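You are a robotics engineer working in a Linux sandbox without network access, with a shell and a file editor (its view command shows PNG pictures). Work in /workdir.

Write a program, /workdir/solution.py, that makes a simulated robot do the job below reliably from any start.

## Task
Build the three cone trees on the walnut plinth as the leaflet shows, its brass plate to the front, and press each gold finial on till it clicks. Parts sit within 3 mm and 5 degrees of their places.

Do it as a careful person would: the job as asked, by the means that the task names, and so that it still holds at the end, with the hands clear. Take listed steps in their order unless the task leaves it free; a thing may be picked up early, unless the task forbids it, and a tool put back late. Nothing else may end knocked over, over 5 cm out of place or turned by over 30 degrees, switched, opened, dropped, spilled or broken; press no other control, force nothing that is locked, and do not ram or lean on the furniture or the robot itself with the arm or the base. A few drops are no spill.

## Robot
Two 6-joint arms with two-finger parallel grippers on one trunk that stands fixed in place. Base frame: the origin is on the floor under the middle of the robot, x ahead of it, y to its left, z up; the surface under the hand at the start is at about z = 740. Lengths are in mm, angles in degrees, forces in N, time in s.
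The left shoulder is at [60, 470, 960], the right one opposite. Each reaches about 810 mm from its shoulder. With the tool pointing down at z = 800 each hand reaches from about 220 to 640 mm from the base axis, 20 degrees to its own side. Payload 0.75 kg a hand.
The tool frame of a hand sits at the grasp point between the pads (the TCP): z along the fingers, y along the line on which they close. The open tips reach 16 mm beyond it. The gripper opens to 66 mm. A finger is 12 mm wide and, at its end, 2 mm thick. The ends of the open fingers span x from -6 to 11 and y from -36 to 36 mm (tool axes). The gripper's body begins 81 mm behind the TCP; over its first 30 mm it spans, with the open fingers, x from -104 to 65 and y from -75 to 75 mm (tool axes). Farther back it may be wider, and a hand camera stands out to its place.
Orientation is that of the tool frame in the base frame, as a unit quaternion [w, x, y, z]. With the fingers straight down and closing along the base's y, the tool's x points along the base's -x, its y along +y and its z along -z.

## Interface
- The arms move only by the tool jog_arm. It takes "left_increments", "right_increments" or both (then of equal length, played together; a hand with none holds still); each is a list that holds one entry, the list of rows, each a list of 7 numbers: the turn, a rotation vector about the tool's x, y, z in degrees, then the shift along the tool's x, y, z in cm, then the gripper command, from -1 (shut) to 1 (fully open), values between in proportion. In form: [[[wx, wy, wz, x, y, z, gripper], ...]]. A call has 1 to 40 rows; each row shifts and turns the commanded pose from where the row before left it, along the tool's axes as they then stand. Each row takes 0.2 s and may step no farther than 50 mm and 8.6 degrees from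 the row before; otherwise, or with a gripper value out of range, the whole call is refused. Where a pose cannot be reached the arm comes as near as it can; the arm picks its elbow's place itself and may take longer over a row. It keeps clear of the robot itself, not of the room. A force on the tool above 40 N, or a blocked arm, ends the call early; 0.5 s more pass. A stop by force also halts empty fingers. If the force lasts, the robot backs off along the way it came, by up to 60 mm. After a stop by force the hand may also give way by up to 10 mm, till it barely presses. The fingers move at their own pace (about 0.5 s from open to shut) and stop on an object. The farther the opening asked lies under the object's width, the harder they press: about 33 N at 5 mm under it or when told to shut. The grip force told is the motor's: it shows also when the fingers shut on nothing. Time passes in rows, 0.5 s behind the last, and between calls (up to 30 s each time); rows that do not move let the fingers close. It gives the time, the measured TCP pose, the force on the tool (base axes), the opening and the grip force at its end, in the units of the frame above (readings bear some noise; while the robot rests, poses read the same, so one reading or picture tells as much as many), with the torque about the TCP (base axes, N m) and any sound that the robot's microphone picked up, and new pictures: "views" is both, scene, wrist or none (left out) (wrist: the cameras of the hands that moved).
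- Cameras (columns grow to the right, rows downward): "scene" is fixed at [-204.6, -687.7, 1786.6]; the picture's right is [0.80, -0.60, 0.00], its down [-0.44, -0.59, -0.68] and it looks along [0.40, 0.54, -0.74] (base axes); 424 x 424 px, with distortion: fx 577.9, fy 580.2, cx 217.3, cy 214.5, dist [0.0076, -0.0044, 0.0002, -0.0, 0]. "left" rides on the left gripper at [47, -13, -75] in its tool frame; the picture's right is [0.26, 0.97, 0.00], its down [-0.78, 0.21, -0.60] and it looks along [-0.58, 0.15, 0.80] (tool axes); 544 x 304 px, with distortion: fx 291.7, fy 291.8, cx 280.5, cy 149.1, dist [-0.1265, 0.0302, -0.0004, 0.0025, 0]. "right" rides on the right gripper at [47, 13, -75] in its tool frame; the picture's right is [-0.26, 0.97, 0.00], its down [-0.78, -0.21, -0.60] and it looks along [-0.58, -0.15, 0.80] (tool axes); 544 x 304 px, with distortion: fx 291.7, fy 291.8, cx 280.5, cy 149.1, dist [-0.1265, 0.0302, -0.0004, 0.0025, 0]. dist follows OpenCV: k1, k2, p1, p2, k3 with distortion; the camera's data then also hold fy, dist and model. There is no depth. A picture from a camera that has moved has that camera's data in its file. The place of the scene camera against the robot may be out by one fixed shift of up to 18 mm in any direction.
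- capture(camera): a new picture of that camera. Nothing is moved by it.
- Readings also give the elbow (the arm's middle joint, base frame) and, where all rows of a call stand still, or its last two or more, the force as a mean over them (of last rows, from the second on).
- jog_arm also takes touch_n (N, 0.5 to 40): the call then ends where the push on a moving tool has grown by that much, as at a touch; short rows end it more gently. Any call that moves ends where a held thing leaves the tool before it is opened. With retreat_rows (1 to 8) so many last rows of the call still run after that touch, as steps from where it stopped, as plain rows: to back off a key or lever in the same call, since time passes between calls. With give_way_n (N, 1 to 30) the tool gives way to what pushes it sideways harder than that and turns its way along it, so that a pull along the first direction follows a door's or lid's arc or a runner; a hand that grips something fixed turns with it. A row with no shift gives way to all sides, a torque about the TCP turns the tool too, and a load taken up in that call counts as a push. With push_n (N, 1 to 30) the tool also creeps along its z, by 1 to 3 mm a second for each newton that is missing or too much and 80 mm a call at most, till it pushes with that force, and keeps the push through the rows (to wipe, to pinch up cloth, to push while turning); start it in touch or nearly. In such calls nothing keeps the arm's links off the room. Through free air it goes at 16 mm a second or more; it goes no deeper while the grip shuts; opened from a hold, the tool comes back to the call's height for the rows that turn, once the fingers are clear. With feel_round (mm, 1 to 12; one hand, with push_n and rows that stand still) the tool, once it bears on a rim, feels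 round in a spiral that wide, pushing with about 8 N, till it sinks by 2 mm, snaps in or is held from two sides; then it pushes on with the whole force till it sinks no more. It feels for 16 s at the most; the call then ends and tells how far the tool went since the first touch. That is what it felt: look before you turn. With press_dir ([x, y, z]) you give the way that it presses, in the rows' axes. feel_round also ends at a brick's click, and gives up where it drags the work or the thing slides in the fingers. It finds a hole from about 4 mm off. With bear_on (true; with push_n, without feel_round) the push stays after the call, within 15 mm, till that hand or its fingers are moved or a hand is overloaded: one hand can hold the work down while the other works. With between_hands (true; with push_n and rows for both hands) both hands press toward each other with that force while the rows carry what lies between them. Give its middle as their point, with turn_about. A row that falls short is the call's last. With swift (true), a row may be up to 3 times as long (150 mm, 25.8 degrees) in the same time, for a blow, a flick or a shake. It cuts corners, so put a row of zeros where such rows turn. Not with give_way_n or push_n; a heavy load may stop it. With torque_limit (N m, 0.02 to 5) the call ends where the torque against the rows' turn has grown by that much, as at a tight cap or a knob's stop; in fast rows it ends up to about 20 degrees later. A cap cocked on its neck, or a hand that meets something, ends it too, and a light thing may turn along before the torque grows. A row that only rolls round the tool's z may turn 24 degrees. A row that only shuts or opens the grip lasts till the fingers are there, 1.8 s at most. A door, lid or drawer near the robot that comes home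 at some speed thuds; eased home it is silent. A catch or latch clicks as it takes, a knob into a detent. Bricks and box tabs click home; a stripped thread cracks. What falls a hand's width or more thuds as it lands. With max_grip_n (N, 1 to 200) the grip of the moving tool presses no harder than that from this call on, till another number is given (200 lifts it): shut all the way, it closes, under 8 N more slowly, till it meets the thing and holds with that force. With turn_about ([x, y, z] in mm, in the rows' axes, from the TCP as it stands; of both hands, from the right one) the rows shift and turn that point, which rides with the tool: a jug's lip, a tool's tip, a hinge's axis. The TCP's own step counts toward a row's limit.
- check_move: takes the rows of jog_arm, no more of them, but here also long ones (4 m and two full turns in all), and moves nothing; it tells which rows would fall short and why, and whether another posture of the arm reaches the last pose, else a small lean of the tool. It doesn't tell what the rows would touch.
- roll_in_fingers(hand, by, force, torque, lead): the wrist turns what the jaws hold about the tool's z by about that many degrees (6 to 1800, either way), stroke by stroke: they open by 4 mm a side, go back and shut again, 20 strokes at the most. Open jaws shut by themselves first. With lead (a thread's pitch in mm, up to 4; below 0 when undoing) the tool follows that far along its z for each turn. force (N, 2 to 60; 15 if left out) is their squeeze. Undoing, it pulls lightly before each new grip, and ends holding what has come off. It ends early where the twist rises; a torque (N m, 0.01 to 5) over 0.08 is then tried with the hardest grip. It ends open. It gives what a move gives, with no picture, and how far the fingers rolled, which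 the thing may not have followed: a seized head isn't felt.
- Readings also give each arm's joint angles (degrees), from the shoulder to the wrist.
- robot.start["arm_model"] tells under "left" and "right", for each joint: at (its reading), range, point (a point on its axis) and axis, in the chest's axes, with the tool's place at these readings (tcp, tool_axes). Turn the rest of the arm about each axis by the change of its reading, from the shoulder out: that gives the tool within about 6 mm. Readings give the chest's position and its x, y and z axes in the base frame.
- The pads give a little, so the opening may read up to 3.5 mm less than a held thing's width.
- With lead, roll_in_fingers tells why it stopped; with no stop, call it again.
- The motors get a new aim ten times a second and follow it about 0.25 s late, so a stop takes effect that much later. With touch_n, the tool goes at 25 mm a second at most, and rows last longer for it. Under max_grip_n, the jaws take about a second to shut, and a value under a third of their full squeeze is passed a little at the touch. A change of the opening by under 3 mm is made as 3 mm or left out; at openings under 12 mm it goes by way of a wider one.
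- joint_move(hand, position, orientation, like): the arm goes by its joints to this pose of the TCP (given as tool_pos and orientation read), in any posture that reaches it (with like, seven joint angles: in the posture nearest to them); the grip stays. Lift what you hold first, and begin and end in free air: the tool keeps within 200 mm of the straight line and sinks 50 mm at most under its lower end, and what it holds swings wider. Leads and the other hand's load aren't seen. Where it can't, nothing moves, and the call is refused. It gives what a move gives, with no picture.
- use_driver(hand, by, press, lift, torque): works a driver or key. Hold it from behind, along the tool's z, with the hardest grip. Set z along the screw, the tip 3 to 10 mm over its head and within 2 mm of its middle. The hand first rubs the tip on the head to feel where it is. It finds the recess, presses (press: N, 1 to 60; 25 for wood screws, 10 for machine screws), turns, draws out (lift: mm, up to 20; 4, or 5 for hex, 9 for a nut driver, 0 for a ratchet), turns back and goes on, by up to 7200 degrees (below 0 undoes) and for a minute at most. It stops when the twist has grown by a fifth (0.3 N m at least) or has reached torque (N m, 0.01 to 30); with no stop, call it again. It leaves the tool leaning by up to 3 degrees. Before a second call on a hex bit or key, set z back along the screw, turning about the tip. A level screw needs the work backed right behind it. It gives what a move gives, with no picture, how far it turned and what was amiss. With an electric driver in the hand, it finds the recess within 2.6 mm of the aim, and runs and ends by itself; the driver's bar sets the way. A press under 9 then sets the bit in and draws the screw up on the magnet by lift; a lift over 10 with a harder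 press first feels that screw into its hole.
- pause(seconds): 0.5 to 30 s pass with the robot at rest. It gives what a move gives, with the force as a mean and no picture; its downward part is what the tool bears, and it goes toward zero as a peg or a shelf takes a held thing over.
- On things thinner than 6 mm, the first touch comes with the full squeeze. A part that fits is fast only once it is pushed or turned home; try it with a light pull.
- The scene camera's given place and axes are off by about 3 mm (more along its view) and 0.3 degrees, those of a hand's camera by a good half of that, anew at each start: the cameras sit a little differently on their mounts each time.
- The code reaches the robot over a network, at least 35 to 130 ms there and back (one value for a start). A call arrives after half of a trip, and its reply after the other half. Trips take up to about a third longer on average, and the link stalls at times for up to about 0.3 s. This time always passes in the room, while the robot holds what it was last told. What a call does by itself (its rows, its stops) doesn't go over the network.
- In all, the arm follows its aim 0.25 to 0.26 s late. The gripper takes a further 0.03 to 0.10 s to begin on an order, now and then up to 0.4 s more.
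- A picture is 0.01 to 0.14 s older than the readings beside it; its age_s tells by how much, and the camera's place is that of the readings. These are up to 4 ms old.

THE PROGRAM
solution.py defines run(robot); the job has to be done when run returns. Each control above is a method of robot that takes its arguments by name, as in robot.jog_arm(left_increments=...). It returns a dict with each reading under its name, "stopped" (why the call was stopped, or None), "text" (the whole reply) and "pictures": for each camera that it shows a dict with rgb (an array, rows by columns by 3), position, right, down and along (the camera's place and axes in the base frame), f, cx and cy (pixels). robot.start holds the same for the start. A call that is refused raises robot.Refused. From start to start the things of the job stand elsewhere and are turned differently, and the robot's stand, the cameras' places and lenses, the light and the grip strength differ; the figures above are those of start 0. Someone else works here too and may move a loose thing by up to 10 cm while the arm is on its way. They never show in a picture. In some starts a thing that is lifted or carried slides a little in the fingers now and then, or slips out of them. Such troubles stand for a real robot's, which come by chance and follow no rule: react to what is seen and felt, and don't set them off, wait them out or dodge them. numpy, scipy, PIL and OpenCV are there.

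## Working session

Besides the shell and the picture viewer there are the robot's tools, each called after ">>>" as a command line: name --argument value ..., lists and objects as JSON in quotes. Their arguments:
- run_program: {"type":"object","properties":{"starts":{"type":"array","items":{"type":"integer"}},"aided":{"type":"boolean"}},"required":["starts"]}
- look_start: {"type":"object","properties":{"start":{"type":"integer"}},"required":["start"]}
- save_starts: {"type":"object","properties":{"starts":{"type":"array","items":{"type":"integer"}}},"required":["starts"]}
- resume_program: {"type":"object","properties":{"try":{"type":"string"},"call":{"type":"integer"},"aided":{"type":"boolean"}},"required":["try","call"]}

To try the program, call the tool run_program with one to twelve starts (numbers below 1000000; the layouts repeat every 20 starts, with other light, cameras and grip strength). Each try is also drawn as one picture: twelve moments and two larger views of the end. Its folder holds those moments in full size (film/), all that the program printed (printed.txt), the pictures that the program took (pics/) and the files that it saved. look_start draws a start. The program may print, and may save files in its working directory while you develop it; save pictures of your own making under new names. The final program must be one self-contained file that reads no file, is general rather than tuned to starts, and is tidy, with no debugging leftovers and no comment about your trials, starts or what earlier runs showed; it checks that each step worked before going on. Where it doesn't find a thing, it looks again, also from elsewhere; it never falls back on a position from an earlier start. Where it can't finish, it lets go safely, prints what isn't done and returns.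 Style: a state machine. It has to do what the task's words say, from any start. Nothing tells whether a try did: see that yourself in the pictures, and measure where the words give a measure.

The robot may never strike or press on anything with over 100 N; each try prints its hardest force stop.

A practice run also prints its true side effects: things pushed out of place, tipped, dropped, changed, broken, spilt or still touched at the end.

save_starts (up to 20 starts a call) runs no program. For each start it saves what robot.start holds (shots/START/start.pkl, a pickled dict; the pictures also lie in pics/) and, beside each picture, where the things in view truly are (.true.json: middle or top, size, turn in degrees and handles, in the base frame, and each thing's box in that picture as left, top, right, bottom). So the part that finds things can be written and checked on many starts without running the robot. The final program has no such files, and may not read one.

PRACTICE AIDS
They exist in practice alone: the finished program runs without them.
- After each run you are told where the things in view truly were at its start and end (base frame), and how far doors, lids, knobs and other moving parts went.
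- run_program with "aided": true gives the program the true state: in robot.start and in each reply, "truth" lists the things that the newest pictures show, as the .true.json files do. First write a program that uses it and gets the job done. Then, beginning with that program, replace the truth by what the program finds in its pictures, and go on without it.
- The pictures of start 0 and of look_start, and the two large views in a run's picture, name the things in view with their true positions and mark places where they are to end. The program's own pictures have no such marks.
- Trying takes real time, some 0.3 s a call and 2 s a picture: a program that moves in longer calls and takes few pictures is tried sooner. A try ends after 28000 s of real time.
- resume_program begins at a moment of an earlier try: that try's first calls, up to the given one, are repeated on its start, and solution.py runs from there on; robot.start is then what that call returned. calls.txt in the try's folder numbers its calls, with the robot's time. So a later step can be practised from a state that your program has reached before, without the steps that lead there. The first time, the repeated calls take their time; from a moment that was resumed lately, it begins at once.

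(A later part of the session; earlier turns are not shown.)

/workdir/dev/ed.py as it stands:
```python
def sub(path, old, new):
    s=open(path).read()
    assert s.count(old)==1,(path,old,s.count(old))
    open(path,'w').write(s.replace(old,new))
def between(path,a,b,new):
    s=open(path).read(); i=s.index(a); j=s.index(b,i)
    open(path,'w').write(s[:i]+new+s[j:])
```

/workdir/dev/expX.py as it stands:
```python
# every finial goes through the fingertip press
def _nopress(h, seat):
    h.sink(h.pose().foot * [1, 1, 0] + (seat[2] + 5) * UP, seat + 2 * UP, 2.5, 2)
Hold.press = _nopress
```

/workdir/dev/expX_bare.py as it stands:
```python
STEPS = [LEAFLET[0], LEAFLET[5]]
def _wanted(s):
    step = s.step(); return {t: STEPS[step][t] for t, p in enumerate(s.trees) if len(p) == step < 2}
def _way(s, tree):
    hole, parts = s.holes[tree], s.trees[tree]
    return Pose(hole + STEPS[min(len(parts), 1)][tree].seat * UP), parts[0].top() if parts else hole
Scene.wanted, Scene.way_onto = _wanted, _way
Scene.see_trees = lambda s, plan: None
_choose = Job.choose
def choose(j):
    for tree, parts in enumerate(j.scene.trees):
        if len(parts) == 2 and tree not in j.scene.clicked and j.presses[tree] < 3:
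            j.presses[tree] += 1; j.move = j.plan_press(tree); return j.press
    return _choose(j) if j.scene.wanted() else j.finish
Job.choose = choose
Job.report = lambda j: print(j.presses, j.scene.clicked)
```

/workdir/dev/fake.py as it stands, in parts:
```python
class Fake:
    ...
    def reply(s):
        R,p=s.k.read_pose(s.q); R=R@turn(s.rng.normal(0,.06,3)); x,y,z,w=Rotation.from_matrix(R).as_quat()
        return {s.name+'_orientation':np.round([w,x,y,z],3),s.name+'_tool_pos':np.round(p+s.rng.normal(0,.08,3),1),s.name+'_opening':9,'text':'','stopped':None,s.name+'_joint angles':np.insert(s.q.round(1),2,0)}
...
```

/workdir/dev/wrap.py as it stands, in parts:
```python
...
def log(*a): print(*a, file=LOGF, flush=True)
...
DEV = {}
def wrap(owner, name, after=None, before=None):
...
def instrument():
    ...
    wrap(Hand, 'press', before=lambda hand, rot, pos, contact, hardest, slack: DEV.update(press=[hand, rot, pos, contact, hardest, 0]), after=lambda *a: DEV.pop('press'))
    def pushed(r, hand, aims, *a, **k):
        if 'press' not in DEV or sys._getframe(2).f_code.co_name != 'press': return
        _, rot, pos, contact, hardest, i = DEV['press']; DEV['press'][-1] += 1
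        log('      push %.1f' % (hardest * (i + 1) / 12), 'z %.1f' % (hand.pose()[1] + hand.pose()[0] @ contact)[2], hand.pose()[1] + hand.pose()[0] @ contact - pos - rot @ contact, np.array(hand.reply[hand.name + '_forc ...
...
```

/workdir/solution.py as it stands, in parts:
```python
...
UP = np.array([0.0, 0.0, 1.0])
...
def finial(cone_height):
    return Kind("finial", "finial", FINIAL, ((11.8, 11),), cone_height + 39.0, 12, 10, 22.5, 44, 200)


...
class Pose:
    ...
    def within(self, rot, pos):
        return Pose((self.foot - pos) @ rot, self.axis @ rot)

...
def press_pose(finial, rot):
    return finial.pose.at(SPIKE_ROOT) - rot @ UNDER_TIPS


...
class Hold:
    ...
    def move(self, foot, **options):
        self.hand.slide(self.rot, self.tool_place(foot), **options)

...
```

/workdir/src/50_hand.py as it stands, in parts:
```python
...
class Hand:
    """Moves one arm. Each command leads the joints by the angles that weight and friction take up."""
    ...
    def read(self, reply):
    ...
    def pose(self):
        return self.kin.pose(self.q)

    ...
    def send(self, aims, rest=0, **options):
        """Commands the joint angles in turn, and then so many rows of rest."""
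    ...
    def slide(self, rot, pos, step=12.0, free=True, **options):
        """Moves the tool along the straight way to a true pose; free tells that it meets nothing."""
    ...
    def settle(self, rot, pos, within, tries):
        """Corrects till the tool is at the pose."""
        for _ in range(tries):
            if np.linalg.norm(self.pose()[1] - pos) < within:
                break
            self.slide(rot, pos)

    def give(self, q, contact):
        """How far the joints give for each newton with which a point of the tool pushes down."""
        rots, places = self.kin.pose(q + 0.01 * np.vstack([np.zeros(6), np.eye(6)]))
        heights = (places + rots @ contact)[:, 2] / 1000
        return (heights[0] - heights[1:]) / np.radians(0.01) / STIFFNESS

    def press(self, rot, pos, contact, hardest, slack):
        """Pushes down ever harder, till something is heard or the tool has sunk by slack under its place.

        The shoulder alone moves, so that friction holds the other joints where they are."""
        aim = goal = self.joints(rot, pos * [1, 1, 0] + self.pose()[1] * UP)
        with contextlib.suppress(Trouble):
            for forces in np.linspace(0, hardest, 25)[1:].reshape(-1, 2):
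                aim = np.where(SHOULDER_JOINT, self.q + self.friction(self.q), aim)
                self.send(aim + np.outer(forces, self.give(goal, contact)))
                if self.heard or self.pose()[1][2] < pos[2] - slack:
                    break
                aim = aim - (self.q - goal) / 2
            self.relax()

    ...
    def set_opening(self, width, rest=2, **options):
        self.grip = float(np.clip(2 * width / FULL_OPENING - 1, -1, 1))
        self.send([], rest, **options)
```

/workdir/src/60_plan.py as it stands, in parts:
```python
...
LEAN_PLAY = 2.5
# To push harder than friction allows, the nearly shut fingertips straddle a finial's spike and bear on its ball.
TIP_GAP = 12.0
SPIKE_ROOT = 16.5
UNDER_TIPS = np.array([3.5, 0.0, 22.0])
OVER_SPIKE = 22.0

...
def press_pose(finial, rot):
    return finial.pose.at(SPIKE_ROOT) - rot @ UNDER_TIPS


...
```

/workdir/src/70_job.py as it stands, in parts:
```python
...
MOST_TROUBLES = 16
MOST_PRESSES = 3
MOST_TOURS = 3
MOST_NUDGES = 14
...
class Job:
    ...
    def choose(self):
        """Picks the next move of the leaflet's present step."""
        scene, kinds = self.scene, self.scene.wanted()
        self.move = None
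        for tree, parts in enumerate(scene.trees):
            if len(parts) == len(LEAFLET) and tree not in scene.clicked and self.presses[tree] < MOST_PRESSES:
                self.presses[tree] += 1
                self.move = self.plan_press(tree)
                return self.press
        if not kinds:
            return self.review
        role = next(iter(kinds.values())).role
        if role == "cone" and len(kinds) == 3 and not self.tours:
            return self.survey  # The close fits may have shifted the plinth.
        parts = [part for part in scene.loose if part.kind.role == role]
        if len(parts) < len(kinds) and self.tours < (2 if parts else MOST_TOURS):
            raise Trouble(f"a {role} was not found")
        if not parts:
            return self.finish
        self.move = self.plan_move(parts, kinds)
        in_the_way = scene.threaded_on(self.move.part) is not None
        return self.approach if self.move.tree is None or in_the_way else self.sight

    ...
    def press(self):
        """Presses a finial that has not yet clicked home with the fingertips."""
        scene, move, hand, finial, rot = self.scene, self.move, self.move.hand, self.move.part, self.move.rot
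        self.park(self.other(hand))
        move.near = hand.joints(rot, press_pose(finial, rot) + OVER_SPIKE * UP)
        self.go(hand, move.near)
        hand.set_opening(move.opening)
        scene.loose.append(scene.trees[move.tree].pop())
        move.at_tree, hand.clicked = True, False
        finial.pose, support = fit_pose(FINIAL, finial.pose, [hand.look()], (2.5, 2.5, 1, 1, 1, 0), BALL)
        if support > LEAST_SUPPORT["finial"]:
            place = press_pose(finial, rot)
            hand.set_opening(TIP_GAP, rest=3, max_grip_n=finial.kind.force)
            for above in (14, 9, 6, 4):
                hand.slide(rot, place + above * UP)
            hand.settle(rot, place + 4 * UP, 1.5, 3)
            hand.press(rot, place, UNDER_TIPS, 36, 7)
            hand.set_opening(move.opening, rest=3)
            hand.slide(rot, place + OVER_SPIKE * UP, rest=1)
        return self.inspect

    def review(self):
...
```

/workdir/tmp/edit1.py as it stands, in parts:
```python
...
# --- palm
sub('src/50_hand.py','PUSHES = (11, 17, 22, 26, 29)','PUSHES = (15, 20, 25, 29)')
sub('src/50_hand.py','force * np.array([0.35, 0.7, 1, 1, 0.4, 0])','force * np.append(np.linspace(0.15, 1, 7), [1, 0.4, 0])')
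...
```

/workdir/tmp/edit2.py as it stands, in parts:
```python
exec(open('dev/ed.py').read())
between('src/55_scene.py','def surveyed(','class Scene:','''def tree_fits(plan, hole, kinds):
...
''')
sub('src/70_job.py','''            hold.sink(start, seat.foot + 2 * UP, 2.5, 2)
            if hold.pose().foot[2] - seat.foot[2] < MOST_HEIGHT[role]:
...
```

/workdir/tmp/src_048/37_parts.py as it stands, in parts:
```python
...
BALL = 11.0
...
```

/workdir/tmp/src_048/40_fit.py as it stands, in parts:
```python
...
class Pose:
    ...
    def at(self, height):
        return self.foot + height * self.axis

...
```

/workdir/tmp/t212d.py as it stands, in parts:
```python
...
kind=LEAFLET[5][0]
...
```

```bash
cd /workdir && ls runs | grep -E '^05' | tr '\n' ' '; for r in $(ls runs | grep ^050 | head -3); do echo "=== $r"; awk '/press finial/{p=1} /\] choose/{p=0} p' runs/$r/log.txt | grep -E 'press finial|push|!!|grip|TROUBLE' | cut -c1-150 | head -60; done
```

```text
050_start104 050_start125 050_start128 050_start129 050_start203 050_start215 050_start5002 050_start91210 051_start104 051_start123 051_start128 051_start129 051_start203 051_start215 052_start123 052_start125 052_start129 052_start203 052_start215 === 050_start104
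   == left press finial [400.6  43.3 935.1] tilt 2 -> 1 None lean 6 q [52.2 37.3 54.5 -0.8 80.3 -2. ]
   grip [ 4.1  0.  28.3] lean 6.0 open 10.8 y off 1.4
      push 2.4166666666666665 z 946.8 [0.2 0.3 0. ] [  7.4 -10.1   2.4] 10.8 0.0
      push 4.833333333333333 z 945.9 [-1.   1.7 -0.8] [-0.6  0.1  0.5] 11.2 1.3
      push 7.25 z 945.0 [-1.2  1.9 -2.2] [ 5.  -7.9  6.4] 11.8 2.3
      push 9.666666666666666 z 945.0 [-2.   2.8 -3.1] [ 2.6 -3.6  5.1] 11.8 2.6
      push 12.083333333333332 z 945.4 [-2.8  5.2 -3.5] [-7.2  9.8  0.2] 11.6 2.2
      push 14.5 z 945.5 [-2.7  5.8 -4.1] [-8.9 10.5 -0.5] 11.6 1.6
      push 16.916666666666664 z 945.0 [-2.8  6.5 -5.2] [-8.9 10.6  3.1] 11.8 2.1
      push 19.333333333333332 z 943.6 [-2.1  7.1 -7.5] [-6.7  9.9  4.8] 12.4 3.8
      !! 215 None ['heard: snap']
      push 21.75 z 942.5 [ -2.    7.7 -10.2] [-2.1  3.8 10.6] 13.0 5.0
      !! 216 stopped in row 3 (left hand): the held thing left the tool; the commanded pose is now the measured one []
   TROUBLE 216 the left arm stopped early: stopped in row 3 (left hand): the held thing left the tool; the commanded pose is now the measured one
   == right press finial [401.4 -61.3 894.1] tilt 2 -> 0 None lean 5 q [50.8 37.7 61.4 -3.3 78.  -2.3]
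   grip [ 4.5  0.  26.8] lean 5.0 open 12.4 y off 0.0
      push 2.4166666666666665 z 906.3 [0.9 0.7 0.1] [2.2 3.2 7.9] 12.4 4.6
      push 4.833333333333333 z 906.1 [ 0.5  0.9 -0. ] [-0.9 -1.  10.1] 12.4 4.3
      push 7.25 z 905.6 [ 0.4  0.7 -0.6] [-0.3  0.4 13.9] 12.6 5.3
      push 9.666666666666666 z 905.4 [ 0.9  1.  -1. ] [ 1.7  2.1 14.9] 12.8 5.7
      push 12.083333333333332 z 905.0 [ 0.7  0.7 -1.9] [-0.4  1.2 17.4] 13.2 6.5
      !! 318 None ['heard: snap']
      push 14.5 z 903.5 [ 0.   0.1 -4. ] [ 3.5  6.8 20.7] 13.6 7.4
   == left press finial [399.9 148.7 915. ] tilt 0 -> 2 None lean 0 q [44.4 25.1 78.8 -1.1 74.1  2.2]
   grip [ 3.5  0.  21.9] lean -0.2 open 18.4 y off -0.6
      push 2.4166666666666665 z 926.4 [ 1.3  0.5 -0.2] [-2.7  1.8  6.8] 18.4 16.6
      push 4.833333333333333 z 925.8 [ 2.   0.5 -1. ] [ 6.4 -6.  15.4] 18.4 16.6
      push 7.25 z 925.8 [ 2.3  1.  -1.4] [ 3.5 -2.5 15.2] 18.4 16.9
      push 9.666666666666666 z 925.8 [ 1.8  1.6 -1.8] [-0.8  0.8 16.4] 18.4 16.7
      !! 365 None ['heard: snap']
      push 12.083333333333332 z 925.3 [ 1.8  2.  -2.7] [ 4.1 -3.7 16.5] 18.4 16.7
      push 2.4166666666666665 z 925.0 [-0.5  0.6 -0.6] [-1.2  0.9  7.4] 18.4 16.8
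      push 4.833333333333333 z 924.9 [-0.1  1.1 -1.1] [-4.3  4.6  9.6] 18.4 15.7
      push 7.25 z 924.8 [-0.2  1.5 -1.5] [-4.1  3.6 11.7] 18.4 16.9
      push 9.666666666666666 z 924.7 [ 0.3  1.2 -2.1] [ 3.3 -3.6 17.3] 18.4 16.3
      push 12.083333333333332 z 924.7 [ 0.2  2.  -2.5] [-3.7  3.2 16. ] 18.4 16.6
      push 14.5 z 924.6 [ 0.7  2.1 -3.2] [-2.3  2.8 18.1] 18.4 16.5
      push 16.916666666666664 z 924.5 [ 0.7  2.1 -3.8] [ 3.6 -2.4 23. ] 18.4 16.0
      push 19.333333333333332 z 924.4 [ 0.5  2.1 -4.5] [-0.3  1.  22.5] 18.4 16.9
      push 21.75 z 922.9 [-0.   2.6 -6.6] [ 1.2 -1.4 24.1] 19.2 19.0
      push 24.166666666666664 z 921.9 [-0.4  3.3 -8.9] [-1.7  2.8 25.5] 19.6 19.4
      push 26.583333333333332 z 921.2 [ -0.7   4.  -11.5] [-3.6  3.1 27.5] 20.0 20.2
      push 29.0 z 920.5 [ -1.5   4.8 -14.5] [ 0.3  1.  29.3] 20.2 21.2
=== 050_start125
   == left press finial [356.7  41.7 933.8] tilt 1 -> 1 None lean 3 q [55.3 33.3 61.5  0.9 82.  -0.3]
   grip [ 4.   0.  23.5] lean 2.6 open 17.6 y off 0.1
      push 2.4166666666666665 z 945.7 [ 1.4 -0.7 -0.2] [ 6.2 -8.6 14.6] 17.4 18.7
      push 4.833333333333333 z 945.5 [ 1.3  0.4 -0.5] [ 0.1 -1.  12.3] 17.4 19.2
      push 7.25 z 945.4 [ 1.1  1.5 -0.8] [-2.3  2.6 11.8] 17.4 18.8
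      push 9.666666666666666 z 945.5 [ 0.5  2.7 -1. ] [-5.6  8.9 12. ] 17.4 18.8
      push 12.083333333333332 z 945.4 [ 0.5  3.5 -1.3] [-5.5  7.6 14.1] 17.4 19.0
      !! 200 None ['heard: snap']
      push 14.5 z 944.4 [-0.   4.7 -2.5] [-3.2  5.1 16.4] 17.6 19.2
      push 2.4166666666666665 z 944.8 [ 1.6  0.9 -0.1] [ 3.5 -6.6 13.2] 17.4 18.8
      push 4.833333333333333 z 944.8 [ 2.6  1.  -0.2] [ 3.5 -3.5 13.2] 17.4 18.8
      push 7.25 z 944.6 [ 2.5  1.7 -0.4] [-0.2  0.9 14.1] 17.2 28.1
      push 9.666666666666666 z 944.6 [ 2.8  2.2 -0.6] [ 6.2 -7.3 20.5] 17.2 28.1
      push 12.083333333333332 z 944.6 [ 2.2  3.4 -0.7] [ 5.4 -6.8 21.9] 17.2 27.9
      push 14.5 z 944.6 [ 1.8  4.3 -0.9] [-1.8  4.  18.1] 17.2 27.9
      push 16.916666666666664 z 944.6 [ 1.2  5.4 -1. ] [-6.3  8.  17.5] 17.2 28.6
      push 19.333333333333332 z 944.5 [ 0.9  6.1 -1.3] [-3.8  6.9 21.4] 17.2 27.8
      push 21.75 z 944.3 [ 1.3  5.9 -1.7] [ 0.3 -0.4 26.7] 17.2 28.1
      push 24.166666666666664 z 944.3 [ 0.1  5.8 -1.9] [-5.9  7.3 25.3] 17.2 28.4
      push 26.583333333333332 z 944.2 [-0.5  6.  -2.3] [-4.2  6.2 26.9] 17.2 28.3
      push 29.0 z 944.1 [-1.   6.  -2.7] [-2.9  5.1 29.5] 17.2 27.2
   == right press finial [356.9 -63.8 893.6] tilt 0 -> 0 None lean 0 q [54.  33.2 69.5 -1.4 78.5 -0.2]
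   grip [ 5.6  0.  25.3] lean 0.6 open 13.8 y off -0.3
      push 2.4166666666666665 z 905.9 [ 1.3 -1.5  0.1] [-1.3 -3.1  8.2] 13.5 11.4
      push 4.833333333333333 z 905.9 [ 2.  -2.   0.1] [ 1.6  1.8 12.7] 13.5 11.0
      push 7.25 z 905.9 [ 2.8 -3.   0.2] [-6.3 -7.8  9.7] 13.5 11.1
      push 9.666666666666666 z 905.9 [ 3.5 -2.7  0.2] [-2.1 -3.5 13.2] 13.5 11.5
      push 12.083333333333332 z 905.9 [ 3.7 -2.6  0.3] [ 2.6  1.8 18.3] 13.5 11.8
      !! 324 None ['heard: snap']
      push 14.5 z 904.7 [ 3.4 -2.4 -0.9] [ 3.5  4.1 19.9] 13.3 11.2
   == left press finial [356.3 147.2 913.9] tilt 1 -> 2 None lean 1 q [47.5 19.3 88.2  0.9 72.3 -2.1]
      !! 364 stopped in row 4 (left hand): the held thing left the tool; the commanded pose is now the measured one ['heard: snap']
   TROUBLE 364 the left arm stopped early: stopped in row 4 (left hand): the held thing left the tool; the commanded pose is now the measured one
=== 050_start128
   == right press finial [ 352.2 -117.   893.6] tilt 0 -> 0 None lean 0 q [51.1 24.5 83.8 -0.4 70.3 -2.1]
   grip [ 4.2  0.  29.3] lean 0.9 open 14.4 y off 1.1
      push 2.4166666666666665 z 903.1 [-0.5  0.9 -2.8] [-1.2 -0.6  9.6] 12.7 9.5
      !! 273 None ['heard: snap']
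      push 4.833333333333333 z 902.1 [ 0.   2.  -5.2] [ 2.8  4.  12.7] 12.5 9.6
      !! 274 stopped in row 2 (right hand): the held thing left the tool; the commanded pose is now the measured one []
   TROUBLE 274 the right arm stopped early: stopped in row 2 (right hand): the held thing left the tool; the commanded pose is now the measured one
   == left press finial [354.7  92.  914. ] tilt 2 -> 2 None lean 2 q [53.7 27.6 75.4 -5.5 77.6 -0.1]
   grip [ 4.2  0.  29.2] lean -0.5 open 10.8 y off 0.3
      push 2.4166666666666665 z 924.9 [ 2.  -0.1 -1.3] [ 3.3 -3.   7.6] 11.5 3.4
      push 4.833333333333333 z 924.3 [ 2.9  0.3 -2.6] [ 2.2 -3.2 12.9] 12.5 5.5
      push 7.25 z 923.6 [ 3.4  1.1 -4.3] [ 4.9 -7.5 16.5] 13.0 6.5
      !! 370 None ['heard: snap']
      push 9.666666666666666 z 922.2 [ 3.   1.8 -7. ] [ 4.6 -5.6 16.9] 13.2 8.8
   == right press finial [351.1 -12.4 934.1] tilt 1 -> 1 None lean 6 q [58.  36.5 55.8 -0.1 80.3 -1.2]
   grip [ 5.5  0.  26.3] lean 6.6 open 12.7 y off -1.0
      !! 449 stopped in row 2 (right hand): the held thing left the tool; the commanded pose is now the measured one []
   TROUBLE 449 the right arm stopped early: stopped in row 2 (right hand): the held thing left the tool; the commanded pose is now the measured one
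   == right press finial [351.5 -14.4 933.9] tilt 0 -> 1 None lean 6 q [57.9 36.1 56.6 -0.1 79.9 -1.3]
   grip [ 3.  0. 29.] lean 6.7 open 10.6 y off 0.6
      push 2.4166666666666665 z 946.1 [-2.1 -0.2  0. ] [4.4 7.2 1.4] 10.6 0.0
      push 4.833333333333333 z 945.7 [-3.8 -0.8 -0.4] [-0.8 -2.1 -2.5] 10.6 0.0
      push 7.25 z 947.7 [-5.7 -1.1  1.5] [ -6.7 -10.5  -3.5] 10.6 0.0
      push 9.666666666666666 z 951.3 [-6.  -2.5  5.9] [ -7.3 -10.6  -3.1] 10.6 0.1
      push 12.083333333333332 z 950.7 [-6.  -3.1  7.9] [-6.6 -9.5 -4. ] 10.6 0.0
      push 14.5 z 946.6 [-6.7 -4.   6.1] [ -7.8 -10.6  -3.2] 10.6 0.1
      push 16.916666666666664 z 943.3 [-6.  -4.   3.1] [-1.9 -2.2  1.8] 10.6 0.7
      push 19.333333333333332 z 935.7 [-6.8 -5.3 -5.8] [2.2 2.5 4.3] 10.8 0.5
   == right press finial [347.5 -17.4 933.1] tilt 0 -> 1 None lean 3 q [58.1 37.8 53.6 -0.3 84.2 -1. ]
   grip [ 3.5  0.  23. ] lean 3.4 open 17.5 y off 0.1
      !! 484 stopped in row 2 (right hand): the held thing left the tool; the commanded pose is now the measured one []
   TROUBLE 484 the right arm stopped early: stopped in row 2 (right hand): the held thing left the tool; the commanded pose is now the measured one
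```

```bash
cd /workdir
python3 - <<'E'
exec(open('dev/ed.py').read())
between('src/60_plan.py', '# To push harder than friction allows', 'OVER_SPIKE = 22.0', '''# Fingertips that pinch a finial above its widest part can push harder than by friction alone.
PINCHED_BALL = np.array([3.5, 0.0, 21.2])
''')
sub('src/60_plan.py', 'finial.pose.at(SPIKE_ROOT) - rot @ UNDER_TIPS', 'finial.pose.at(BALL) - rot @ PINCHED_BALL')
E
sed -n 8,22p src/60_plan.py; cat dev/ed.py
```

```text
DESCENT = 6.0
HOVER = 17.0
LIFT = 45.0
PAD_MIDDLE = 3.0
SEATING_GAP, LAST_GAP = 5.5, 0.5
LEAN_PLAY = 2.5
# Fingertips that pinch a finial above its widest part can push harder than by friction alone.
PINCHED_BALL = np.array([3.5, 0.0, 21.2])
OVER_SPIKE = 22.0


def way_cost(q, gap, least=2.5):
    """Prefers room, and postures away from full stretch and from the joints' limits."""
    q = np.nan_to_num(q)
    excess = [(60 - q[..., 2]) / 22, (32 - q[..., 4]) / 9, (q[..., 4] - 105) / 9, np.abs(q[..., 3]) / 45,
def sub(path, old, new):
    s=open(path).read()
    assert s.count(old)==1,(path,old,s.count(old))
    open(path,'w').write(s.replace(old,new))
def between(path,a,b,new):
    s=open(path).read(); i=s.index(a); j=s.index(b,i)
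    open(path,'w').write(s[:i]+new+s[j:])
```

```bash
cd /workdir && python3 - <<'E'
exec(open('dev/ed.py').read())
sub('src/50_hand.py', '''            if np.linalg.norm(self.pose()[1] - pos) < within:''', '''            if np.linalg.norm((self.pose()[1] - pos) / within) < 1:''')
sub('src/50_hand.py', '''    def press(self, rot, pos, contact''', '''    def brace(self, contact):
        """Leans on the joints' friction, so that a push from below won't lift that point of the tool."""
        self.send([self.q + 4 * self.give(self.q, contact)])

    def press(self, rot, pos, contact''')
between('src/70_job.py', '            place = press_pose(finial, rot)\n', '            hand.set_opening(move.opening, rest=3)\n            hand.slide(rot, place + OVER', '''            place = press_pose(finial, rot)
            for above in (12, 6, 3, 0):
                hand.slide(rot, place + above * UP)
            hand.settle(rot, place, (2, 2, 1), 12)
            with contextlib.suppress(Trouble):
                hand.brace(PINCHED_BALL)
                hand.set_opening(0, rest=5, max_grip_n=finial.kind.force)
                if hand.opening > LEAST_PINCH:
                    hand.press(rot, hand.pose()[1], PINCHED_BALL, PRESS_FORCES[self.presses[move.tree] - 1], 3)
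''')
sub('src/70_job.py', 'MOST_PRESSES = 3\n', 'PRESS_FORCES = (20, 24, 28, 30, 30)\nLEAST_PINCH = 15.5\n')
sub('src/70_job.py', 'self.presses[tree] < MOST_PRESSES', 'self.presses[tree] < len(PRESS_FORCES)')
sub('src/70_job.py', '"""Presses a finial that has not yet clicked home with the fingertips."""', '"""Pinches a finial that has not yet clicked and presses it home, harder with each try."""')
sub('dev/expX_bare.py', 'j.presses[tree] < 3', 'j.presses[tree] < 4')
E
cat > dev/expX_again.py <<'E'
# after the click, go on to the full force to see what the fingertips can bear
_press2 = Hand.press
def press2(h, rot, pos, contact, hardest, slack):
    _press2(h, rot, pos, contact, hardest, slack)
    if hardest > 19 and h.clicked and h.opening > 15.5: log('   AGAIN'); _press2(h, rot, pos - UP, contact, 26, slack)
Hand.press = press2
E
python3 - <<'E'
exec(open('/workdir/dev/ed.py').read())
sub('/workdir/dev/wrap.py', "    def pushed(r, hand, aims", """    def braced(r, hand, contact): log('      brace', DEV['job'].move.part.pose.within(*hand.pose()).at(BALL))
    wrap(Hand, 'brace', after=braced, before=lambda hand, contact: braced(0, hand, contact))
    def opened(r, hand, width, *a, **k):
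        if sys._getframe(2).f_code.co_name == 'press' and width < 15: log('      pinch', DEV['job'].move.part.pose.within(*hand.pose()).at(BALL), hand.opening, hand.reply[hand.name + '_grasp_force'])
    wrap(Hand, 'set_opening', after=opened)
    def pushed(r, hand, aims""")
E
echo "MOST_TROUBLES = 3" >> dev/expX_bare.py
for r in runs/052*; do grep -A1 'heard: snap' $r/log.txt | grep push | awk '{print $2}' | tr '\n' ' '; done; echo
./build.sh && cat dev/expX.py dev/expX_bare.py >> solution.py && python3 -c "import ast;ast.parse(open('solution.py').read())"; cat build.sh
```

```text
12.0 15.0 21.0 12.0 15.0 18.0 15.0 9.0 18.0 21.0 15.0 9.0 24.0 
#!/bin/bash
cd /workdir; cat src/*.py > solution.py; [ "$1" = final ] || cat dev/wrap.py >> solution.py; python3 -m py_compile solution.py && python3 -m pyflakes solution.py 2>/dev/null | head
```

```bash
cd /workdir && sed -i 's/PRESS_FORCES = (20, 24, 28, 30, 30)/PRESS_FORCES = (21, 25, 29, 29, 29)/' src/70_job.py && ./build.sh && cat dev/expX.py dev/expX_bare.py >> solution.py
```

```text
(no output)
```

>>> run_program --starts '[123,129,125,128]' --aided true

```text
start 123: the program ran to its end; ended at 463 s after 353 calls; force stops 0; side effects: none; picture: runs/053_start123/film.png
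truly, at the start (base frame, mm): medium rod middle [590.0, -80.0, 832.0], turned -90.0 degrees; wooden spool middle [598.0, 172.0, 763.0], turned 2.0 degrees; medium disc middle [340.0, 235.0, 756.0], turned -90.0 degrees; striped tree cone middle [455.0, -265.0, 796.0], turned -90.0 degrees; daisy collar middle [555.0, 360.0, 756.0], turned -90.0 degrees; long rod middle [590.0, 60.0, 842.0], turned -90.0 degrees; wooden spool middle [373.0, 168.0, 763.0], turned 89.0 degrees; large disc middle [606.0, 250.0, 756.0], turned 75.0 degrees; paisley tree cone middle [578.0, -285.0, 806.0], turned 120.0 degrees; daisy collar middle [466.0, 390.0, 756.0], turned -45.0 degrees; short rod middle [590.0, -10.0, 822.0], turned -90.0 degrees; wooden spool middle [504.0, 193.0, 763.0], turned 157.0 degrees; small disc middle [473.0, 267.0, 756.0], turned -73.0 degrees; brocade tree cone middle [364.0, -281.0, 786.0], turned -2.0 degrees; daisy collar middle [369.0, 333.0, 756.0], turned -2.0 degrees; gold finial middle [545.0, -380.0, 761.0], turned -90.0 degrees
truly, at the end (base frame, mm): medium rod middle [456.0, 97.0, 838.0], turned -81.0 degrees; wooden spool middle [598.0, 172.0, 763.0], turned 2.0 degrees; medium disc middle [340.0, 235.0, 756.0], turned -90.0 degrees; striped tree cone middle [455.0, -265.0, 796.0], turned -90.0 degrees; daisy collar middle [555.0, 360.0, 756.0], turned -90.0 degrees; long rod middle [456.0, -8.0, 848.0], turned -87.0 degrees; wooden spool middle [373.0, 168.0, 763.0], turned 89.0 degrees; large disc middle [606.0, 250.0, 756.0], turned 75.0 degrees; paisley tree cone middle [578.0, -285.0, 806.0], turned 120.0 degrees; daisy collar middle [466.0, 390.0, 756.0], turned -45.0 degrees; short rod middle [456.0, -113.0, 828.0], turned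 -172.0 degrees; wooden spool middle [504.0, 193.0, 763.0], turned 157.0 degrees; small disc middle [473.0, 267.0, 756.0], turned -73.0 degrees; brocade tree cone middle [364.0, -281.0, 786.0], turned -2.0 degrees; gold finial middle [456.0, -8.0, 948.0], turned -22.0 degrees; gold finial middle [456.0, 97.0, 928.0], turned 143.0 degrees
[1, 1, 1] {0, 1, 2}
built [2, 2, 2] calls 353 cpu 25 MB 267

start 129: the program ran to its end; ended at 500 s after 353 calls; force stops 0; side effects: none; picture: runs/053_start129/film.png
truly, at the start (base frame, mm): medium rod middle [540.0, 20.0, 832.0], turned -90.0 degrees; wooden spool middle [317.0, 225.0, 763.0], turned 140.0 degrees; medium disc middle [290.0, 335.0, 756.0], turned -90.0 degrees; striped tree cone middle [385.0, -176.0, 796.0], turned -1.0 degrees; daisy collar middle [554.0, 523.0, 756.0], turned -172.0 degrees; long rod middle [540.0, 160.0, 842.0], turned -90.0 degrees; wooden spool middle [544.0, 247.0, 763.0], turned 28.0 degrees; large disc middle [512.0, 408.0, 756.0], turned 12.0 degrees; paisley tree cone middle [525.0, -165.0, 806.0], turned -20.0 degrees; daisy collar middle [374.0, 436.0, 756.0], turned -179.0 degrees; short rod middle [540.0, 90.0, 822.0], turned -90.0 degrees; wooden spool middle [301.0, -76.0, 763.0], turned 168.0 degrees; small disc middle [399.0, 349.0, 756.0], turned -157.0 degrees; brocade tree cone middle [290.0, -165.0, 786.0], turned 50.0 degrees; daisy collar middle [451.0, 527.0, 756.0], turned 172.0 degrees; gold finial middle [495.0, -280.0, 761.0], turned -90.0 degrees
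truly, at the end (base frame, mm): medium rod middle [405.0, 196.0, 838.0], turned -151.0 degrees; wooden spool middle [317.0, 225.0, 763.0], turned 140.0 degrees; medium disc middle [290.0, 335.0, 756.0], turned -90.0 degrees; striped tree cone middle [385.0, -176.0, 796.0], turned -1.0 degrees; daisy collar middle [554.0, 523.0, 756.0], turned -172.0 degrees; long rod middle [405.0, 91.0, 848.0], turned -104.0 degrees; wooden spool middle [544.0, 247.0, 763.0], turned 28.0 degrees; large disc middle [512.0, 408.0, 756.0], turned 12.0 degrees; paisley tree cone middle [525.0, -165.0, 806.0], turned -20.0 degrees; daisy collar middle [374.0, 436.0, 756.0], turned -179.0 degrees; short rod middle [404.0, -15.0, 828.0], turned -171.0 degrees; wooden spool middle [301.0, -76.0, 763.0], turned 168.0 degrees; small disc middle [399.0, 349.0, 756.0], turned -157.0 degrees; brocade tree cone middle [290.0, -165.0, 786.0], turned 50.0 degrees; daisy collar middle [451.0, 527.0, 756.0], turned 172.0 degrees; gold finial middle [404.0, -15.0, 908.0], turned -96.0 degrees
[2, 1, 1] {0, 1, 2}
built [2, 2, 2] calls 353 cpu 29 MB 284

start 125: the program ran to its end; ended at 465 s after 339 calls; force stops 0; side effects: none; picture: runs/053_start125/film.png
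truly, at the start (base frame, mm): medium rod middle [490.0, -30.0, 832.0], turned -90.0 degrees; wooden spool middle [462.0, -107.0, 763.0], turned -128.0 degrees; medium disc middle [240.0, 285.0, 756.0], turned -90.0 degrees; striped tree cone middle [355.0, -215.0, 796.0], turned -90.0 degrees; daisy collar middle [523.0, 427.0, 756.0], turned -9.0 degrees; long rod middle [490.0, 110.0, 842.0], turned -90.0 degrees; wooden spool middle [468.0, 190.0, 763.0], turned -71.0 degrees; large disc middle [480.0, 309.0, 756.0], turned 28.0 degrees; paisley tree cone middle [485.0, -243.0, 806.0], turned -136.0 degrees; daisy collar middle [372.0, 473.0, 756.0], turned -124.0 degrees; short rod middle [490.0, 40.0, 822.0], turned -90.0 degrees; wooden spool middle [248.0, -41.0, 763.0], turned 17.0 degrees; small disc middle [371.0, 324.0, 756.0], turned -120.0 degrees; brocade tree cone middle [268.0, -223.0, 786.0], turned -124.0 degrees; daisy collar middle [265.0, 412.0, 756.0], turned -102.0 degrees; gold finial middle [337.0, -336.0, 757.0], turned 6.0 degrees
truly, at the end (base frame, mm): medium rod middle [355.0, 144.0, 838.0], turned -81.0 degrees; wooden spool middle [462.0, -107.0, 763.0], turned -128.0 degrees; medium disc middle [240.0, 285.0, 756.0], turned -90.0 degrees; striped tree cone middle [355.0, -215.0, 796.0], turned -90.0 degrees; daisy collar middle [523.0, 427.0, 756.0], turned -9.0 degrees; long rod middle [356.0, 39.0, 848.0], turned -100.0 degrees; wooden spool middle [468.0, 190.0, 763.0], turned -71.0 degrees; large disc middle [480.0, 309.0, 756.0], turned 28.0 degrees; paisley tree cone middle [485.0, -243.0, 806.0], turned -136.0 degrees; daisy collar middle [372.0, 473.0, 756.0], turned -124.0 degrees; short rod middle [355.0, -66.0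, 828.0], turned -120.0 degrees; wooden spool middle [248.0, -41.0, 763.0], turned 17.0 degrees; small disc middle [371.0, 324.0, 756.0], turned -120.0 degrees; brocade tree cone middle [268.0, -223.0, 786.0], turned -124.0 degrees; daisy collar middle [265.0, 412.0, 756.0], turned -102.0 degrees; gold finial middle [356.0, 39.0, 948.0], turned -90.0 degrees
[1, 2, 1] {0, 1, 2}
built [2, 2, 2] calls 339 cpu 28 MB 276

start 128: the program ran to its end; ended at 728 s after 462 calls; force stops 0; side effects: none; picture: runs/053_start128/film.png
truly, at the start (base frame, mm): medium rod middle [490.0, -80.0, 832.0], turned -90.0 degrees; wooden spool middle [448.0, 13.0, 763.0], turned 95.0 degrees; medium disc middle [240.0, 235.0, 756.0], turned -90.0 degrees; striped tree cone middle [359.0, -245.0, 796.0], turned 129.0 degrees; daisy collar middle [459.0, 401.0, 756.0], turned -84.0 degrees; long rod middle [490.0, 60.0, 842.0], turned -90.0 degrees; wooden spool middle [508.0, -146.0, 763.0], turned 153.0 degrees; large disc middle [519.0, 250.0, 756.0], turned -40.0 degrees; paisley tree cone middle [475.0, -265.0, 806.0], turned -20.0 degrees; daisy collar middle [311.0, 324.0, 756.0], turned -155.0 degrees; short rod middle [490.0, -10.0, 822.0], turned -90.0 degrees; small disc middle [356.0, 209.0, 756.0], turned -107.0 degrees; brocade tree cone middle [259.0, -252.0, 786.0], turned -175.0 degrees; daisy collar middle [359.0, 446.0, 755.0], turned -39.0 degrees; gold finial middle [445.0, -380.0, 761.0], turned -90.0 degrees; gold finial middle [355.0, -363.0, 757.0], turned 135.0 degrees
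truly, at the end (base frame, mm): medium rod middle [354.0, 95.0, 838.0], turned -146.0 degrees; wooden spool middle [435.0, 40.0, 763.0], turned 94.0 degrees; medium disc middle [240.0, 235.0, 756.0], turned -90.0 degrees; striped tree cone middle [359.0, -245.0, 796.0], turned 129.0 degrees; daisy collar middle [459.0, 401.0, 756.0], turned -84.0 degrees; long rod middle [354.0, -11.0, 848.0], turned -105.0 degrees; wooden spool middle [508.0, -146.0, 763.0], turned 153.0 degrees; large disc middle [519.0, 250.0, 756.0], turned -40.0 degrees; paisley tree cone middle [475.0, -265.0, 806.0], turned -20.0 degrees; daisy collar middle [311.0, 324.0, 756.0], turned -155.0 degrees; short rod middle [355.0, -116.0, 828.0], turned -56.0 degrees; wooden spool middle [230.0, -50.0, 763.0], turned -90.0 degrees; small disc middle [356.0, 209.0, 756.0], turned -107.0 degrees; brocade tree cone middle [259.0, -252.0, 786.0], turned -175.0 degrees; daisy collar middle [359.0, 446.0, 755.0], turned -39.0 degrees; gold finial middle [354.0, 55.0, 784.0], turned -155.0 degrees
trouble: the finial was not seen where it had been
trouble: the finial is not on its tree
trouble: no finial can be reached
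trouble: no finial can be reached
[1, 0, 1] {0, 2}
built [2, 1, 2] calls 462 cpu 68 MB 306
```

```bash
cd /workdir; for r in runs/053*; do echo "=== $r"; awk '/press finial/{p=1} /\] choose/{p=0} p' $r/log.txt | grep -E 'press finial|push|!!|brace|pinch|TROUBLE' | cut -c1-130; done
```

```text
=== runs/053_start123
   == right press finial [460.7  -7.9 935.4] tilt 1 -> 1 None lean 19 q [49.  43.5 44.7 -0.  75.3 -2.7]
      brace [ 3.4 -0.5 20.6]
      brace [-0.  -0.3 16.2]
      pinch [ 0.3 -0.3 18.6] 21.1 33.0
      !! 247 None ['heard: snap']
      push 1.8 z 939.0 [ 1.6  1.3 -3.8] [ 5.   6.3 12.6] 21.1 33.3
   == left press finial [460.6  97.3 914.6] tilt 1 -> 2 None lean 3 q [42.7 39.9 53.3  0.7 84.6 -1.1]
      brace [ 3.7 -0.2 22.1]
      brace [ 3.3 -0.3 21.9]
      pinch [ 2.7 -0.2 22.6] 18.6 29.6
      push 1.8 z 926.8 [ 1.1 -0.6  0. ] [ 5.9 -6.  10.3] 18.6 29.3
      !! 293 None ['heard: snap']
      push 3.5 z 925.8 [ 0.9 -0.1 -1. ] [ 1.8 -1.1 11.1] 18.6 29.8
   == right press finial [ 461.  -112.4  893.5] tilt 0 -> 0 None lean 3 q [41.6 38.2 60.6  0.1 79.8  1.9]
      brace [ 4.1 -0.2 21.8]
      brace [ 4.1 -0.1 21.7]
      pinch [ 4.1 -0.1 21.7] 18.9 33.5
      push 1.8 z 906.3 [-1.  -0.3  0.9] [-10.9  -9.7   0.9] 18.4 33.0
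      push 3.5 z 906.3 [-0.6  0.   0.9] [-1.6 -1.8  5.3] 18.4 33.0
      push 5.2 z 906.0 [0.2 0.5 0.6] [-3.  -1.   7.5] 18.4 32.8
      push 7.0 z 905.9 [ 0.  -0.2  0.5] [-7.2 -5.9  7.4] 18.4 33.4
      push 8.8 z 905.9 [-0.2  0.2  0.5] [-5.9 -5.4  9.5] 18.4 33.0
      push 10.5 z 905.8 [-0.4 -0.2  0.4] [-6.4 -5.2 10.5] 18.4 32.9
      push 12.2 z 905.9 [-0.5 -0.5  0.5] [-6.5 -5.3 12. ] 18.4 33.3
      push 14.0 z 905.9 [-0.5 -0.5  0.5] [-1.8 -2.  15.4] 18.4 33.1
      push 15.8 z 905.9 [-0.5 -0.5  0.5] [-2.2 -1.2 15.4] 18.4 32.9
      push 17.5 z 905.9 [-0.6 -0.3  0.5] [-1.1  0.6 18.2] 18.4 32.8
      push 19.2 z 905.8 [-0.5 -1.   0.4] [-8.1 -6.2 16.4] 18.4 32.9
      !! 348 None ['heard: snap']
      push 21.0 z 904.7 [-0.3 -1.  -0.7] [-3.1 -2.7 19.4] 18.4 33.2
=== runs/053_start125
   == left press finial [357.1  43.  934.2] tilt 3 -> 1 None lean 5 q [55.2 33.2 61.6  0.9 82.1 -0.4]
      brace [ 2.3  1.1 20.6]
      brace [ 1.7  0.7 18.1]
      pinch [ 1.6  1.3 18.2] 21.1 28.3
      push 1.8 z 941.7 [ 0.5 -1.3 -0.3] [-1.5  1.9  2.5] 21.1 28.6
      push 3.5 z 940.9 [ 0.8 -1.6 -1.1] [ 5.9 -9.2 15. ] 21.1 28.0
      push 5.2 z 940.6 [ 0.6  1.6 -1.5] [-2.5  5.5  7.9] 21.1 27.9
      push 7.0 z 940.7 [-0.2  0.8 -1.4] [ 2.5 -2.6 12.5] 21.1 27.7
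      push 8.8 z 940.6 [-0.6  0.1 -1.5] [-0.5  1.  12.4] 21.1 27.9
      push 10.5 z 939.7 [-1.   1.1 -2.4] [-1.   2.  13.2] 21.1 28.0
      push 12.2 z 938.2 [-1.1  1.2 -3.9] [ 3.5 -6.5 15.9] 21.4 27.9
   == left press finial [357.1  40.6 933.7] tilt 1 -> 1 None lean 4 q [55.3 33.7 60.8  0.9 82.3 -0.3]
      brace [ 2.8 -0.2 21.9]
      brace [ 2.9  0.1 22.4]
      pinch [ 2.6  0.2 21. ] 19.3 27.4
      push 2.1 z 944.3 [ 1.  -1.1 -0.1] [-0.1  1.2  7.3] 19.3 28.8
      push 4.2 z 944.3 [ 0.1  0.  -0.1] [-5.8  7.8  4.7] 19.3 28.7
      push 6.2 z 944.3 [ 0.5 -0.5 -0.1] [ 3.8 -4.1 11.3] 19.3 28.1
      push 8.3 z 944.0 [ 0.6 -0.8 -0.4] [ 2.3 -3.  12.9] 19.3 28.3
      push 10.4 z 944.0 [-0.1  0.3 -0.4] [ 5.1 -8.4 19. ] 19.3 27.8
      push 12.5 z 944.0 [-0.1  0.4 -0.4] [ 2.5 -5.4 18.4] 19.3 27.8
      push 14.6 z 944.0 [-1.2  1.8 -0.5] [ 2.9 -3.1 17.4] 19.3 27.8
      !! 235 None ['heard: snap']
      push 16.7 z 943.1 [-0.9  1.6 -1.4] [ 0.6  0.7 17.2] 19.3 28.4
   == left press finial [356.5 147.8 914.4] tilt 1 -> 2 None lean 1 q [47.4 19.2 88.1  1.  72.5 -2.2]
      brace [ 3.6 -0.7 21.6]
      brace [ 3.7 -1.7 21.9]
      pinch [ 3.7 -2.  21.9] 19.1 27.8
      push 1.8 z 926.1 [ 0.1 -0.  -0. ] [-2.3  2.   5.6] 18.9 27.5
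      push 3.5 z 926.1 [ 0.5  0.9 -0. ] [-5.3  5.7  5. ] 18.9 27.6
      push 5.2 z 926.1 [ 0.5  1.  -0. ] [-2.4  2.1  6.5] 18.8 28.1
      push 7.0 z 926.0 [ 0.4  0.9 -0.1] [-2.5  3.3  7.3] 18.8 28.2
      push 8.8 z 926.0 [ 0.5  0.2 -0.1] [ 2.5 -1.3 11. ] 18.8 27.8
      push 10.5 z 925.8 [ 0.6  0.3 -0.3] [ 0.7  0.3 13.2] 18.8 27.9
      !! 286 None ['heard: snap']
      push 12.2 z 924.6 [-0.1  0.8 -1.5] [-1.9  1.2 13.3] 18.8 28.3
   == right press finial [357.4 -62.1 894.3] tilt 1 -> 0 None lean 1 q [54.  33.5 68.7 -1.3 78.9 -0.2]
      brace [ 3.7  0.2 21.7]
      brace [ 3.6  0.1 21.7]
      pinch [ 3.1  0.  21.7] 18.9 25.6
      push 1.8 z 906.1 [-0.3  0.5  0.1] [-3.  -4.5  5.9] 18.9 24.7
      push 3.5 z 906.2 [0.2 0.6 0.2] [-3.4 -4.2  5.1] 18.9 25.7
      push 5.2 z 906.2 [1.  0.1 0.2] [-3.2 -4.4  6.7] 18.9 25.3
      push 7.0 z 905.8 [ 1.4  0.6 -0.2] [ 6.   7.9 16.9] 18.8 25.7
      push 8.8 z 905.8 [ 0.6  0.  -0.2] [-0.3 -0.9 13.9] 18.8 25.6
      !! 334 None ['heard: snap']
      push 10.5 z 904.8 [ 0.1 -0.6 -1.2] [ 1.1  2.3 13.7] 18.8 25.5
=== runs/053_start128
   == right press finial [ 351.9 -117.9  893.3] tilt 1 -> 0 None lean 1 q [50.9 24.4 84.1 -0.3 70.1 -2.3]
      brace [ 2.9  0.2 20.5]
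      brace [ 2.9 -0.1 20.5]
      pinch [ 2.9  0.  20.7] 19.7 30.4
      push 1.8 z 903.9 [ 0.2  0.3 -0.1] [-1.6 -1.5  8.6] 19.7 30.5
      push 3.5 z 903.7 [ 0.8  1.2 -0.2] [ 4.2  5.7 13.1] 19.7 30.0
      !! 253 None ['heard: snap']
      push 5.2 z 902.7 [ 0.7  0.3 -1.2] [-0.4  0.  10. ] 19.7 29.4
   == left press finial [353.5  92.7 914.5] tilt 1 -> 2 None lean 1 q [53.7 27.4 75.6 -5.5 77.6 -0.1]
      brace [ 3.6 -0.3 21.7]
      brace [ 3.8 -0.3 22.1]
      pinch [ 3.8 -0.3 22.1] 18.5 29.8
      push 1.8 z 926.6 [ 0.6 -0.9  0.2] [-0.4 -0.8  7.5] 18.2 29.8
      push 3.5 z 926.7 [ 0.6 -0.9  0.3] [-0.2 -1.2  9.5] 18.2 29.6
      push 5.2 z 926.4 [ 0.7 -1.3  0. ] [ 5.3 -8.1 16. ] 18.2 30.1
      push 7.0 z 926.5 [ 0.4 -0.7  0.1] [ 2.9 -4.5 14. ] 18.2 30.0
      push 8.8 z 926.4 [-0.4  0.6  0. ] [ 5.  -7.9 18.8] 18.2 29.4
      push 10.5 z 926.4 [-1.2  1.3  0. ] [-1.7  2.4 12.8] 18.2 30.1
      push 12.2 z 926.6 [-1.6  1.8  0.2] [-2.6  3.8 11.5] 18.2 30.0
      push 14.0 z 926.6 [-1.4  1.8  0.2] [-2.2  3.3 14.3] 18.2 29.3
      push 15.8 z 926.6 [-1.4  1.8  0.2] [-3.6  3.9 13.7] 18.2 29.4
      push 17.5 z 926.5 [-1.   1.1  0.1] [-4.9  5.4 13.3] 18.2 29.9
      !! 308 None ['heard: snap']
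      push 19.2 z 925.6 [ 0.4 -0.3 -0.7] [-3.8  6.3 15. ] 18.2 30.0
=== runs/053_start129
   == right press finial [405.4 -12.3 894.7] tilt 1 -> 0 None lean 7 q [53.4 45.8 47.2 -2.2 82.   0.8]
      brace [ 3.5 -0.7 20.9]
      brace [ 3.7 -0.5 21.2]
      pinch [ 3.3 -0.5 20.4] 19.8 28.2
      push 1.8 z 905.0 [0.9 0.9 0.2] [-2.8 -5.1  6.2] 19.4 27.8
      push 3.5 z 905.0 [0.9 0.8 0.2] [ 8.2 13.1 12.5] 19.4 28.4
      push 5.2 z 905.0 [0.1 0.1 0.2] [10.4 13.8 16.4] 19.4 28.0
      push 7.0 z 904.7 [-1.9 -1.3 -0.1] [-5.5 -6.1  9.4] 19.4 28.5
      push 8.8 z 904.7 [-1.7 -1.  -0.1] [10.3 13.7 15.9] 19.4 28.1
      push 10.5 z 905.4 [-1.6 -2.4  0.6] [-10.6 -13.7   3.8] 19.4 27.7
      push 12.2 z 905.4 [-1.  -1.4  0.6] [-0.8 -0.5  9.4] 19.4 27.2
      push 14.0 z 905.4 [0.4 0.2 0.6] [ 5.9  8.  15.1] 19.1 27.0
      push 15.8 z 905.5 [-0.9 -1.5  0.7] [ -6.9 -11.1   9.2] 19.1 26.9
      push 17.5 z 905.5 [-0.9 -1.5  0.7] [-3.9 -4.4 12.9] 19.1 27.3
      push 19.2 z 905.3 [-0.4 -0.8  0.5] [ -8.5 -12.6  11.5] 19.1 27.4
      push 21.0 z 905.4 [ 0.4 -0.1  0.6] [-5.6 -5.9 15. ] 19.1 27.2
   == right press finial [405.6 -12.2 894.8] tilt 0 -> 0 None lean 6 q [53.4 45.7 47.2 -2.2 82.   0.8]
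      brace [ 3.5 -0.9 21.5]
      brace [ 2.6 -1.1 19.4]
      pinch [ 2.5 -1.2 20. ] 19.4 27.5
      push 2.1 z 904.0 [ 1.9  2.2 -0.6] [10.1 13.  17.1] 19.4 28.2
      push 4.2 z 904.1 [ 0.7 -0.3 -0.4] [-0.6 -0.4 12.3] 19.4 28.1
      push 6.2 z 904.2 [-0.3 -0.7 -0.3] [-0.5 -0.9 12.7] 19.4 27.9
      push 8.3 z 904.2 [-0.9 -0.4 -0.3] [ 8.1 11.  16.7] 19.4 27.7
      push 10.4 z 904.1 [-1.7 -1.4 -0.4] [-2.2 -1.4 13.8] 19.4 27.6
      push 12.5 z 904.2 [-1.7 -1.5 -0.3] [ 0.3  0.9 15.2] 19.4 27.5
      push 14.6 z 904.2 [-1.6 -1.2 -0.3] [-4.3 -3.7 13.5] 19.4 28.3
      push 16.7 z 904.2 [-0.7 -0.9 -0.3] [-5.2 -6.9 14. ] 19.4 28.3
      push 18.8 z 904.1 [-0.3 -1.2 -0.4] [ 7.1 10.2 22. ] 19.4 27.9
      push 20.8 z 904.1 [-0.8 -0.7 -0.4] [ 4.2  6.2 22.5] 19.4 28.4
      !! 231 None ['heard: snap']
      push 22.9 z 903.1 [-0.8 -1.6 -1.4] [ -9.9 -13.1  16.9] 19.4 28.2
   == left press finial [405.   93.2 935.2] tilt 1 -> 1 None lean 1 q [47.8 33.4 60.9 -0.1 85.3  1.4]
      brace [ 3.8 -0.4 20.5]
      brace [ 3.6 -0.2 19.2]
      pinch [ 3.7 -0.2 19.2] 20.2 27.2
      push 1.8 z 943.8 [ 0.2 -0.3 -0.1] [ 4.8 -4.3  8.7] 20.2 28.2
      push 3.5 z 943.7 [ 0.2 -0.3 -0.2] [ 3.  -2.2  7.5] 20.2 28.4
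      push 5.2 z 943.6 [ 0.2 -0.3 -0.3] [ 2.5 -1.1  9.5] 20.2 28.1
      !! 277 None ['heard: snap']
      push 7.0 z 942.7 [-0.1  0.1 -1.3] [-2.   1.9 11.6] 20.2 27.9
   == left press finial [406.  197.  915.1] tilt 1 -> 2 None lean 1 q [38.6 19.6 87.3 -0.1 72.7 -1.8]
      brace [ 4.2 -0.5 20.7]
      brace [ 4.  -0.6 20.2]
      pinch [ 4.1 -0.3 20.5] 19.1 27.5
      push 1.8 z 925.1 [0.2 0.  0.1] [-2.9  2.2  7.5] 19.1 27.9
      push 3.5 z 925.2 [-0.6 -0.5  0.1] [-2.2  1.3  7.7] 19.1 27.7
      push 5.2 z 925.2 [-0.5 -0.3  0.1] [-1.9 -0.3  8. ] 19.1 27.7
      push 7.0 z 925.2 [-0.7 -0.1  0.1] [-2.8  2.1  8.1] 18.7 28.0
      push 8.8 z 925.2 [-0.7 -0.1  0.1] [-2.   2.7  8.8] 18.7 28.1
      push 10.5 z 925.1 [-0.3  0.6  0. ] [-1.1 -0.3 10.1] 18.7 27.9
      push 12.2 z 925.0 [ 0.1  1.  -0.1] [ 2.  -1.1 13.4] 18.7 27.9
      push 14.0 z 925.0 [ 0.   0.8 -0.1] [ 1.6 -1.2 13.9] 18.7 27.4
      !! 348 None ['heard: snap']
      push 15.8 z 924.1 [ 0.   0.9 -1. ] [-2.9  2.2 14.4] 18.7 28.1
```

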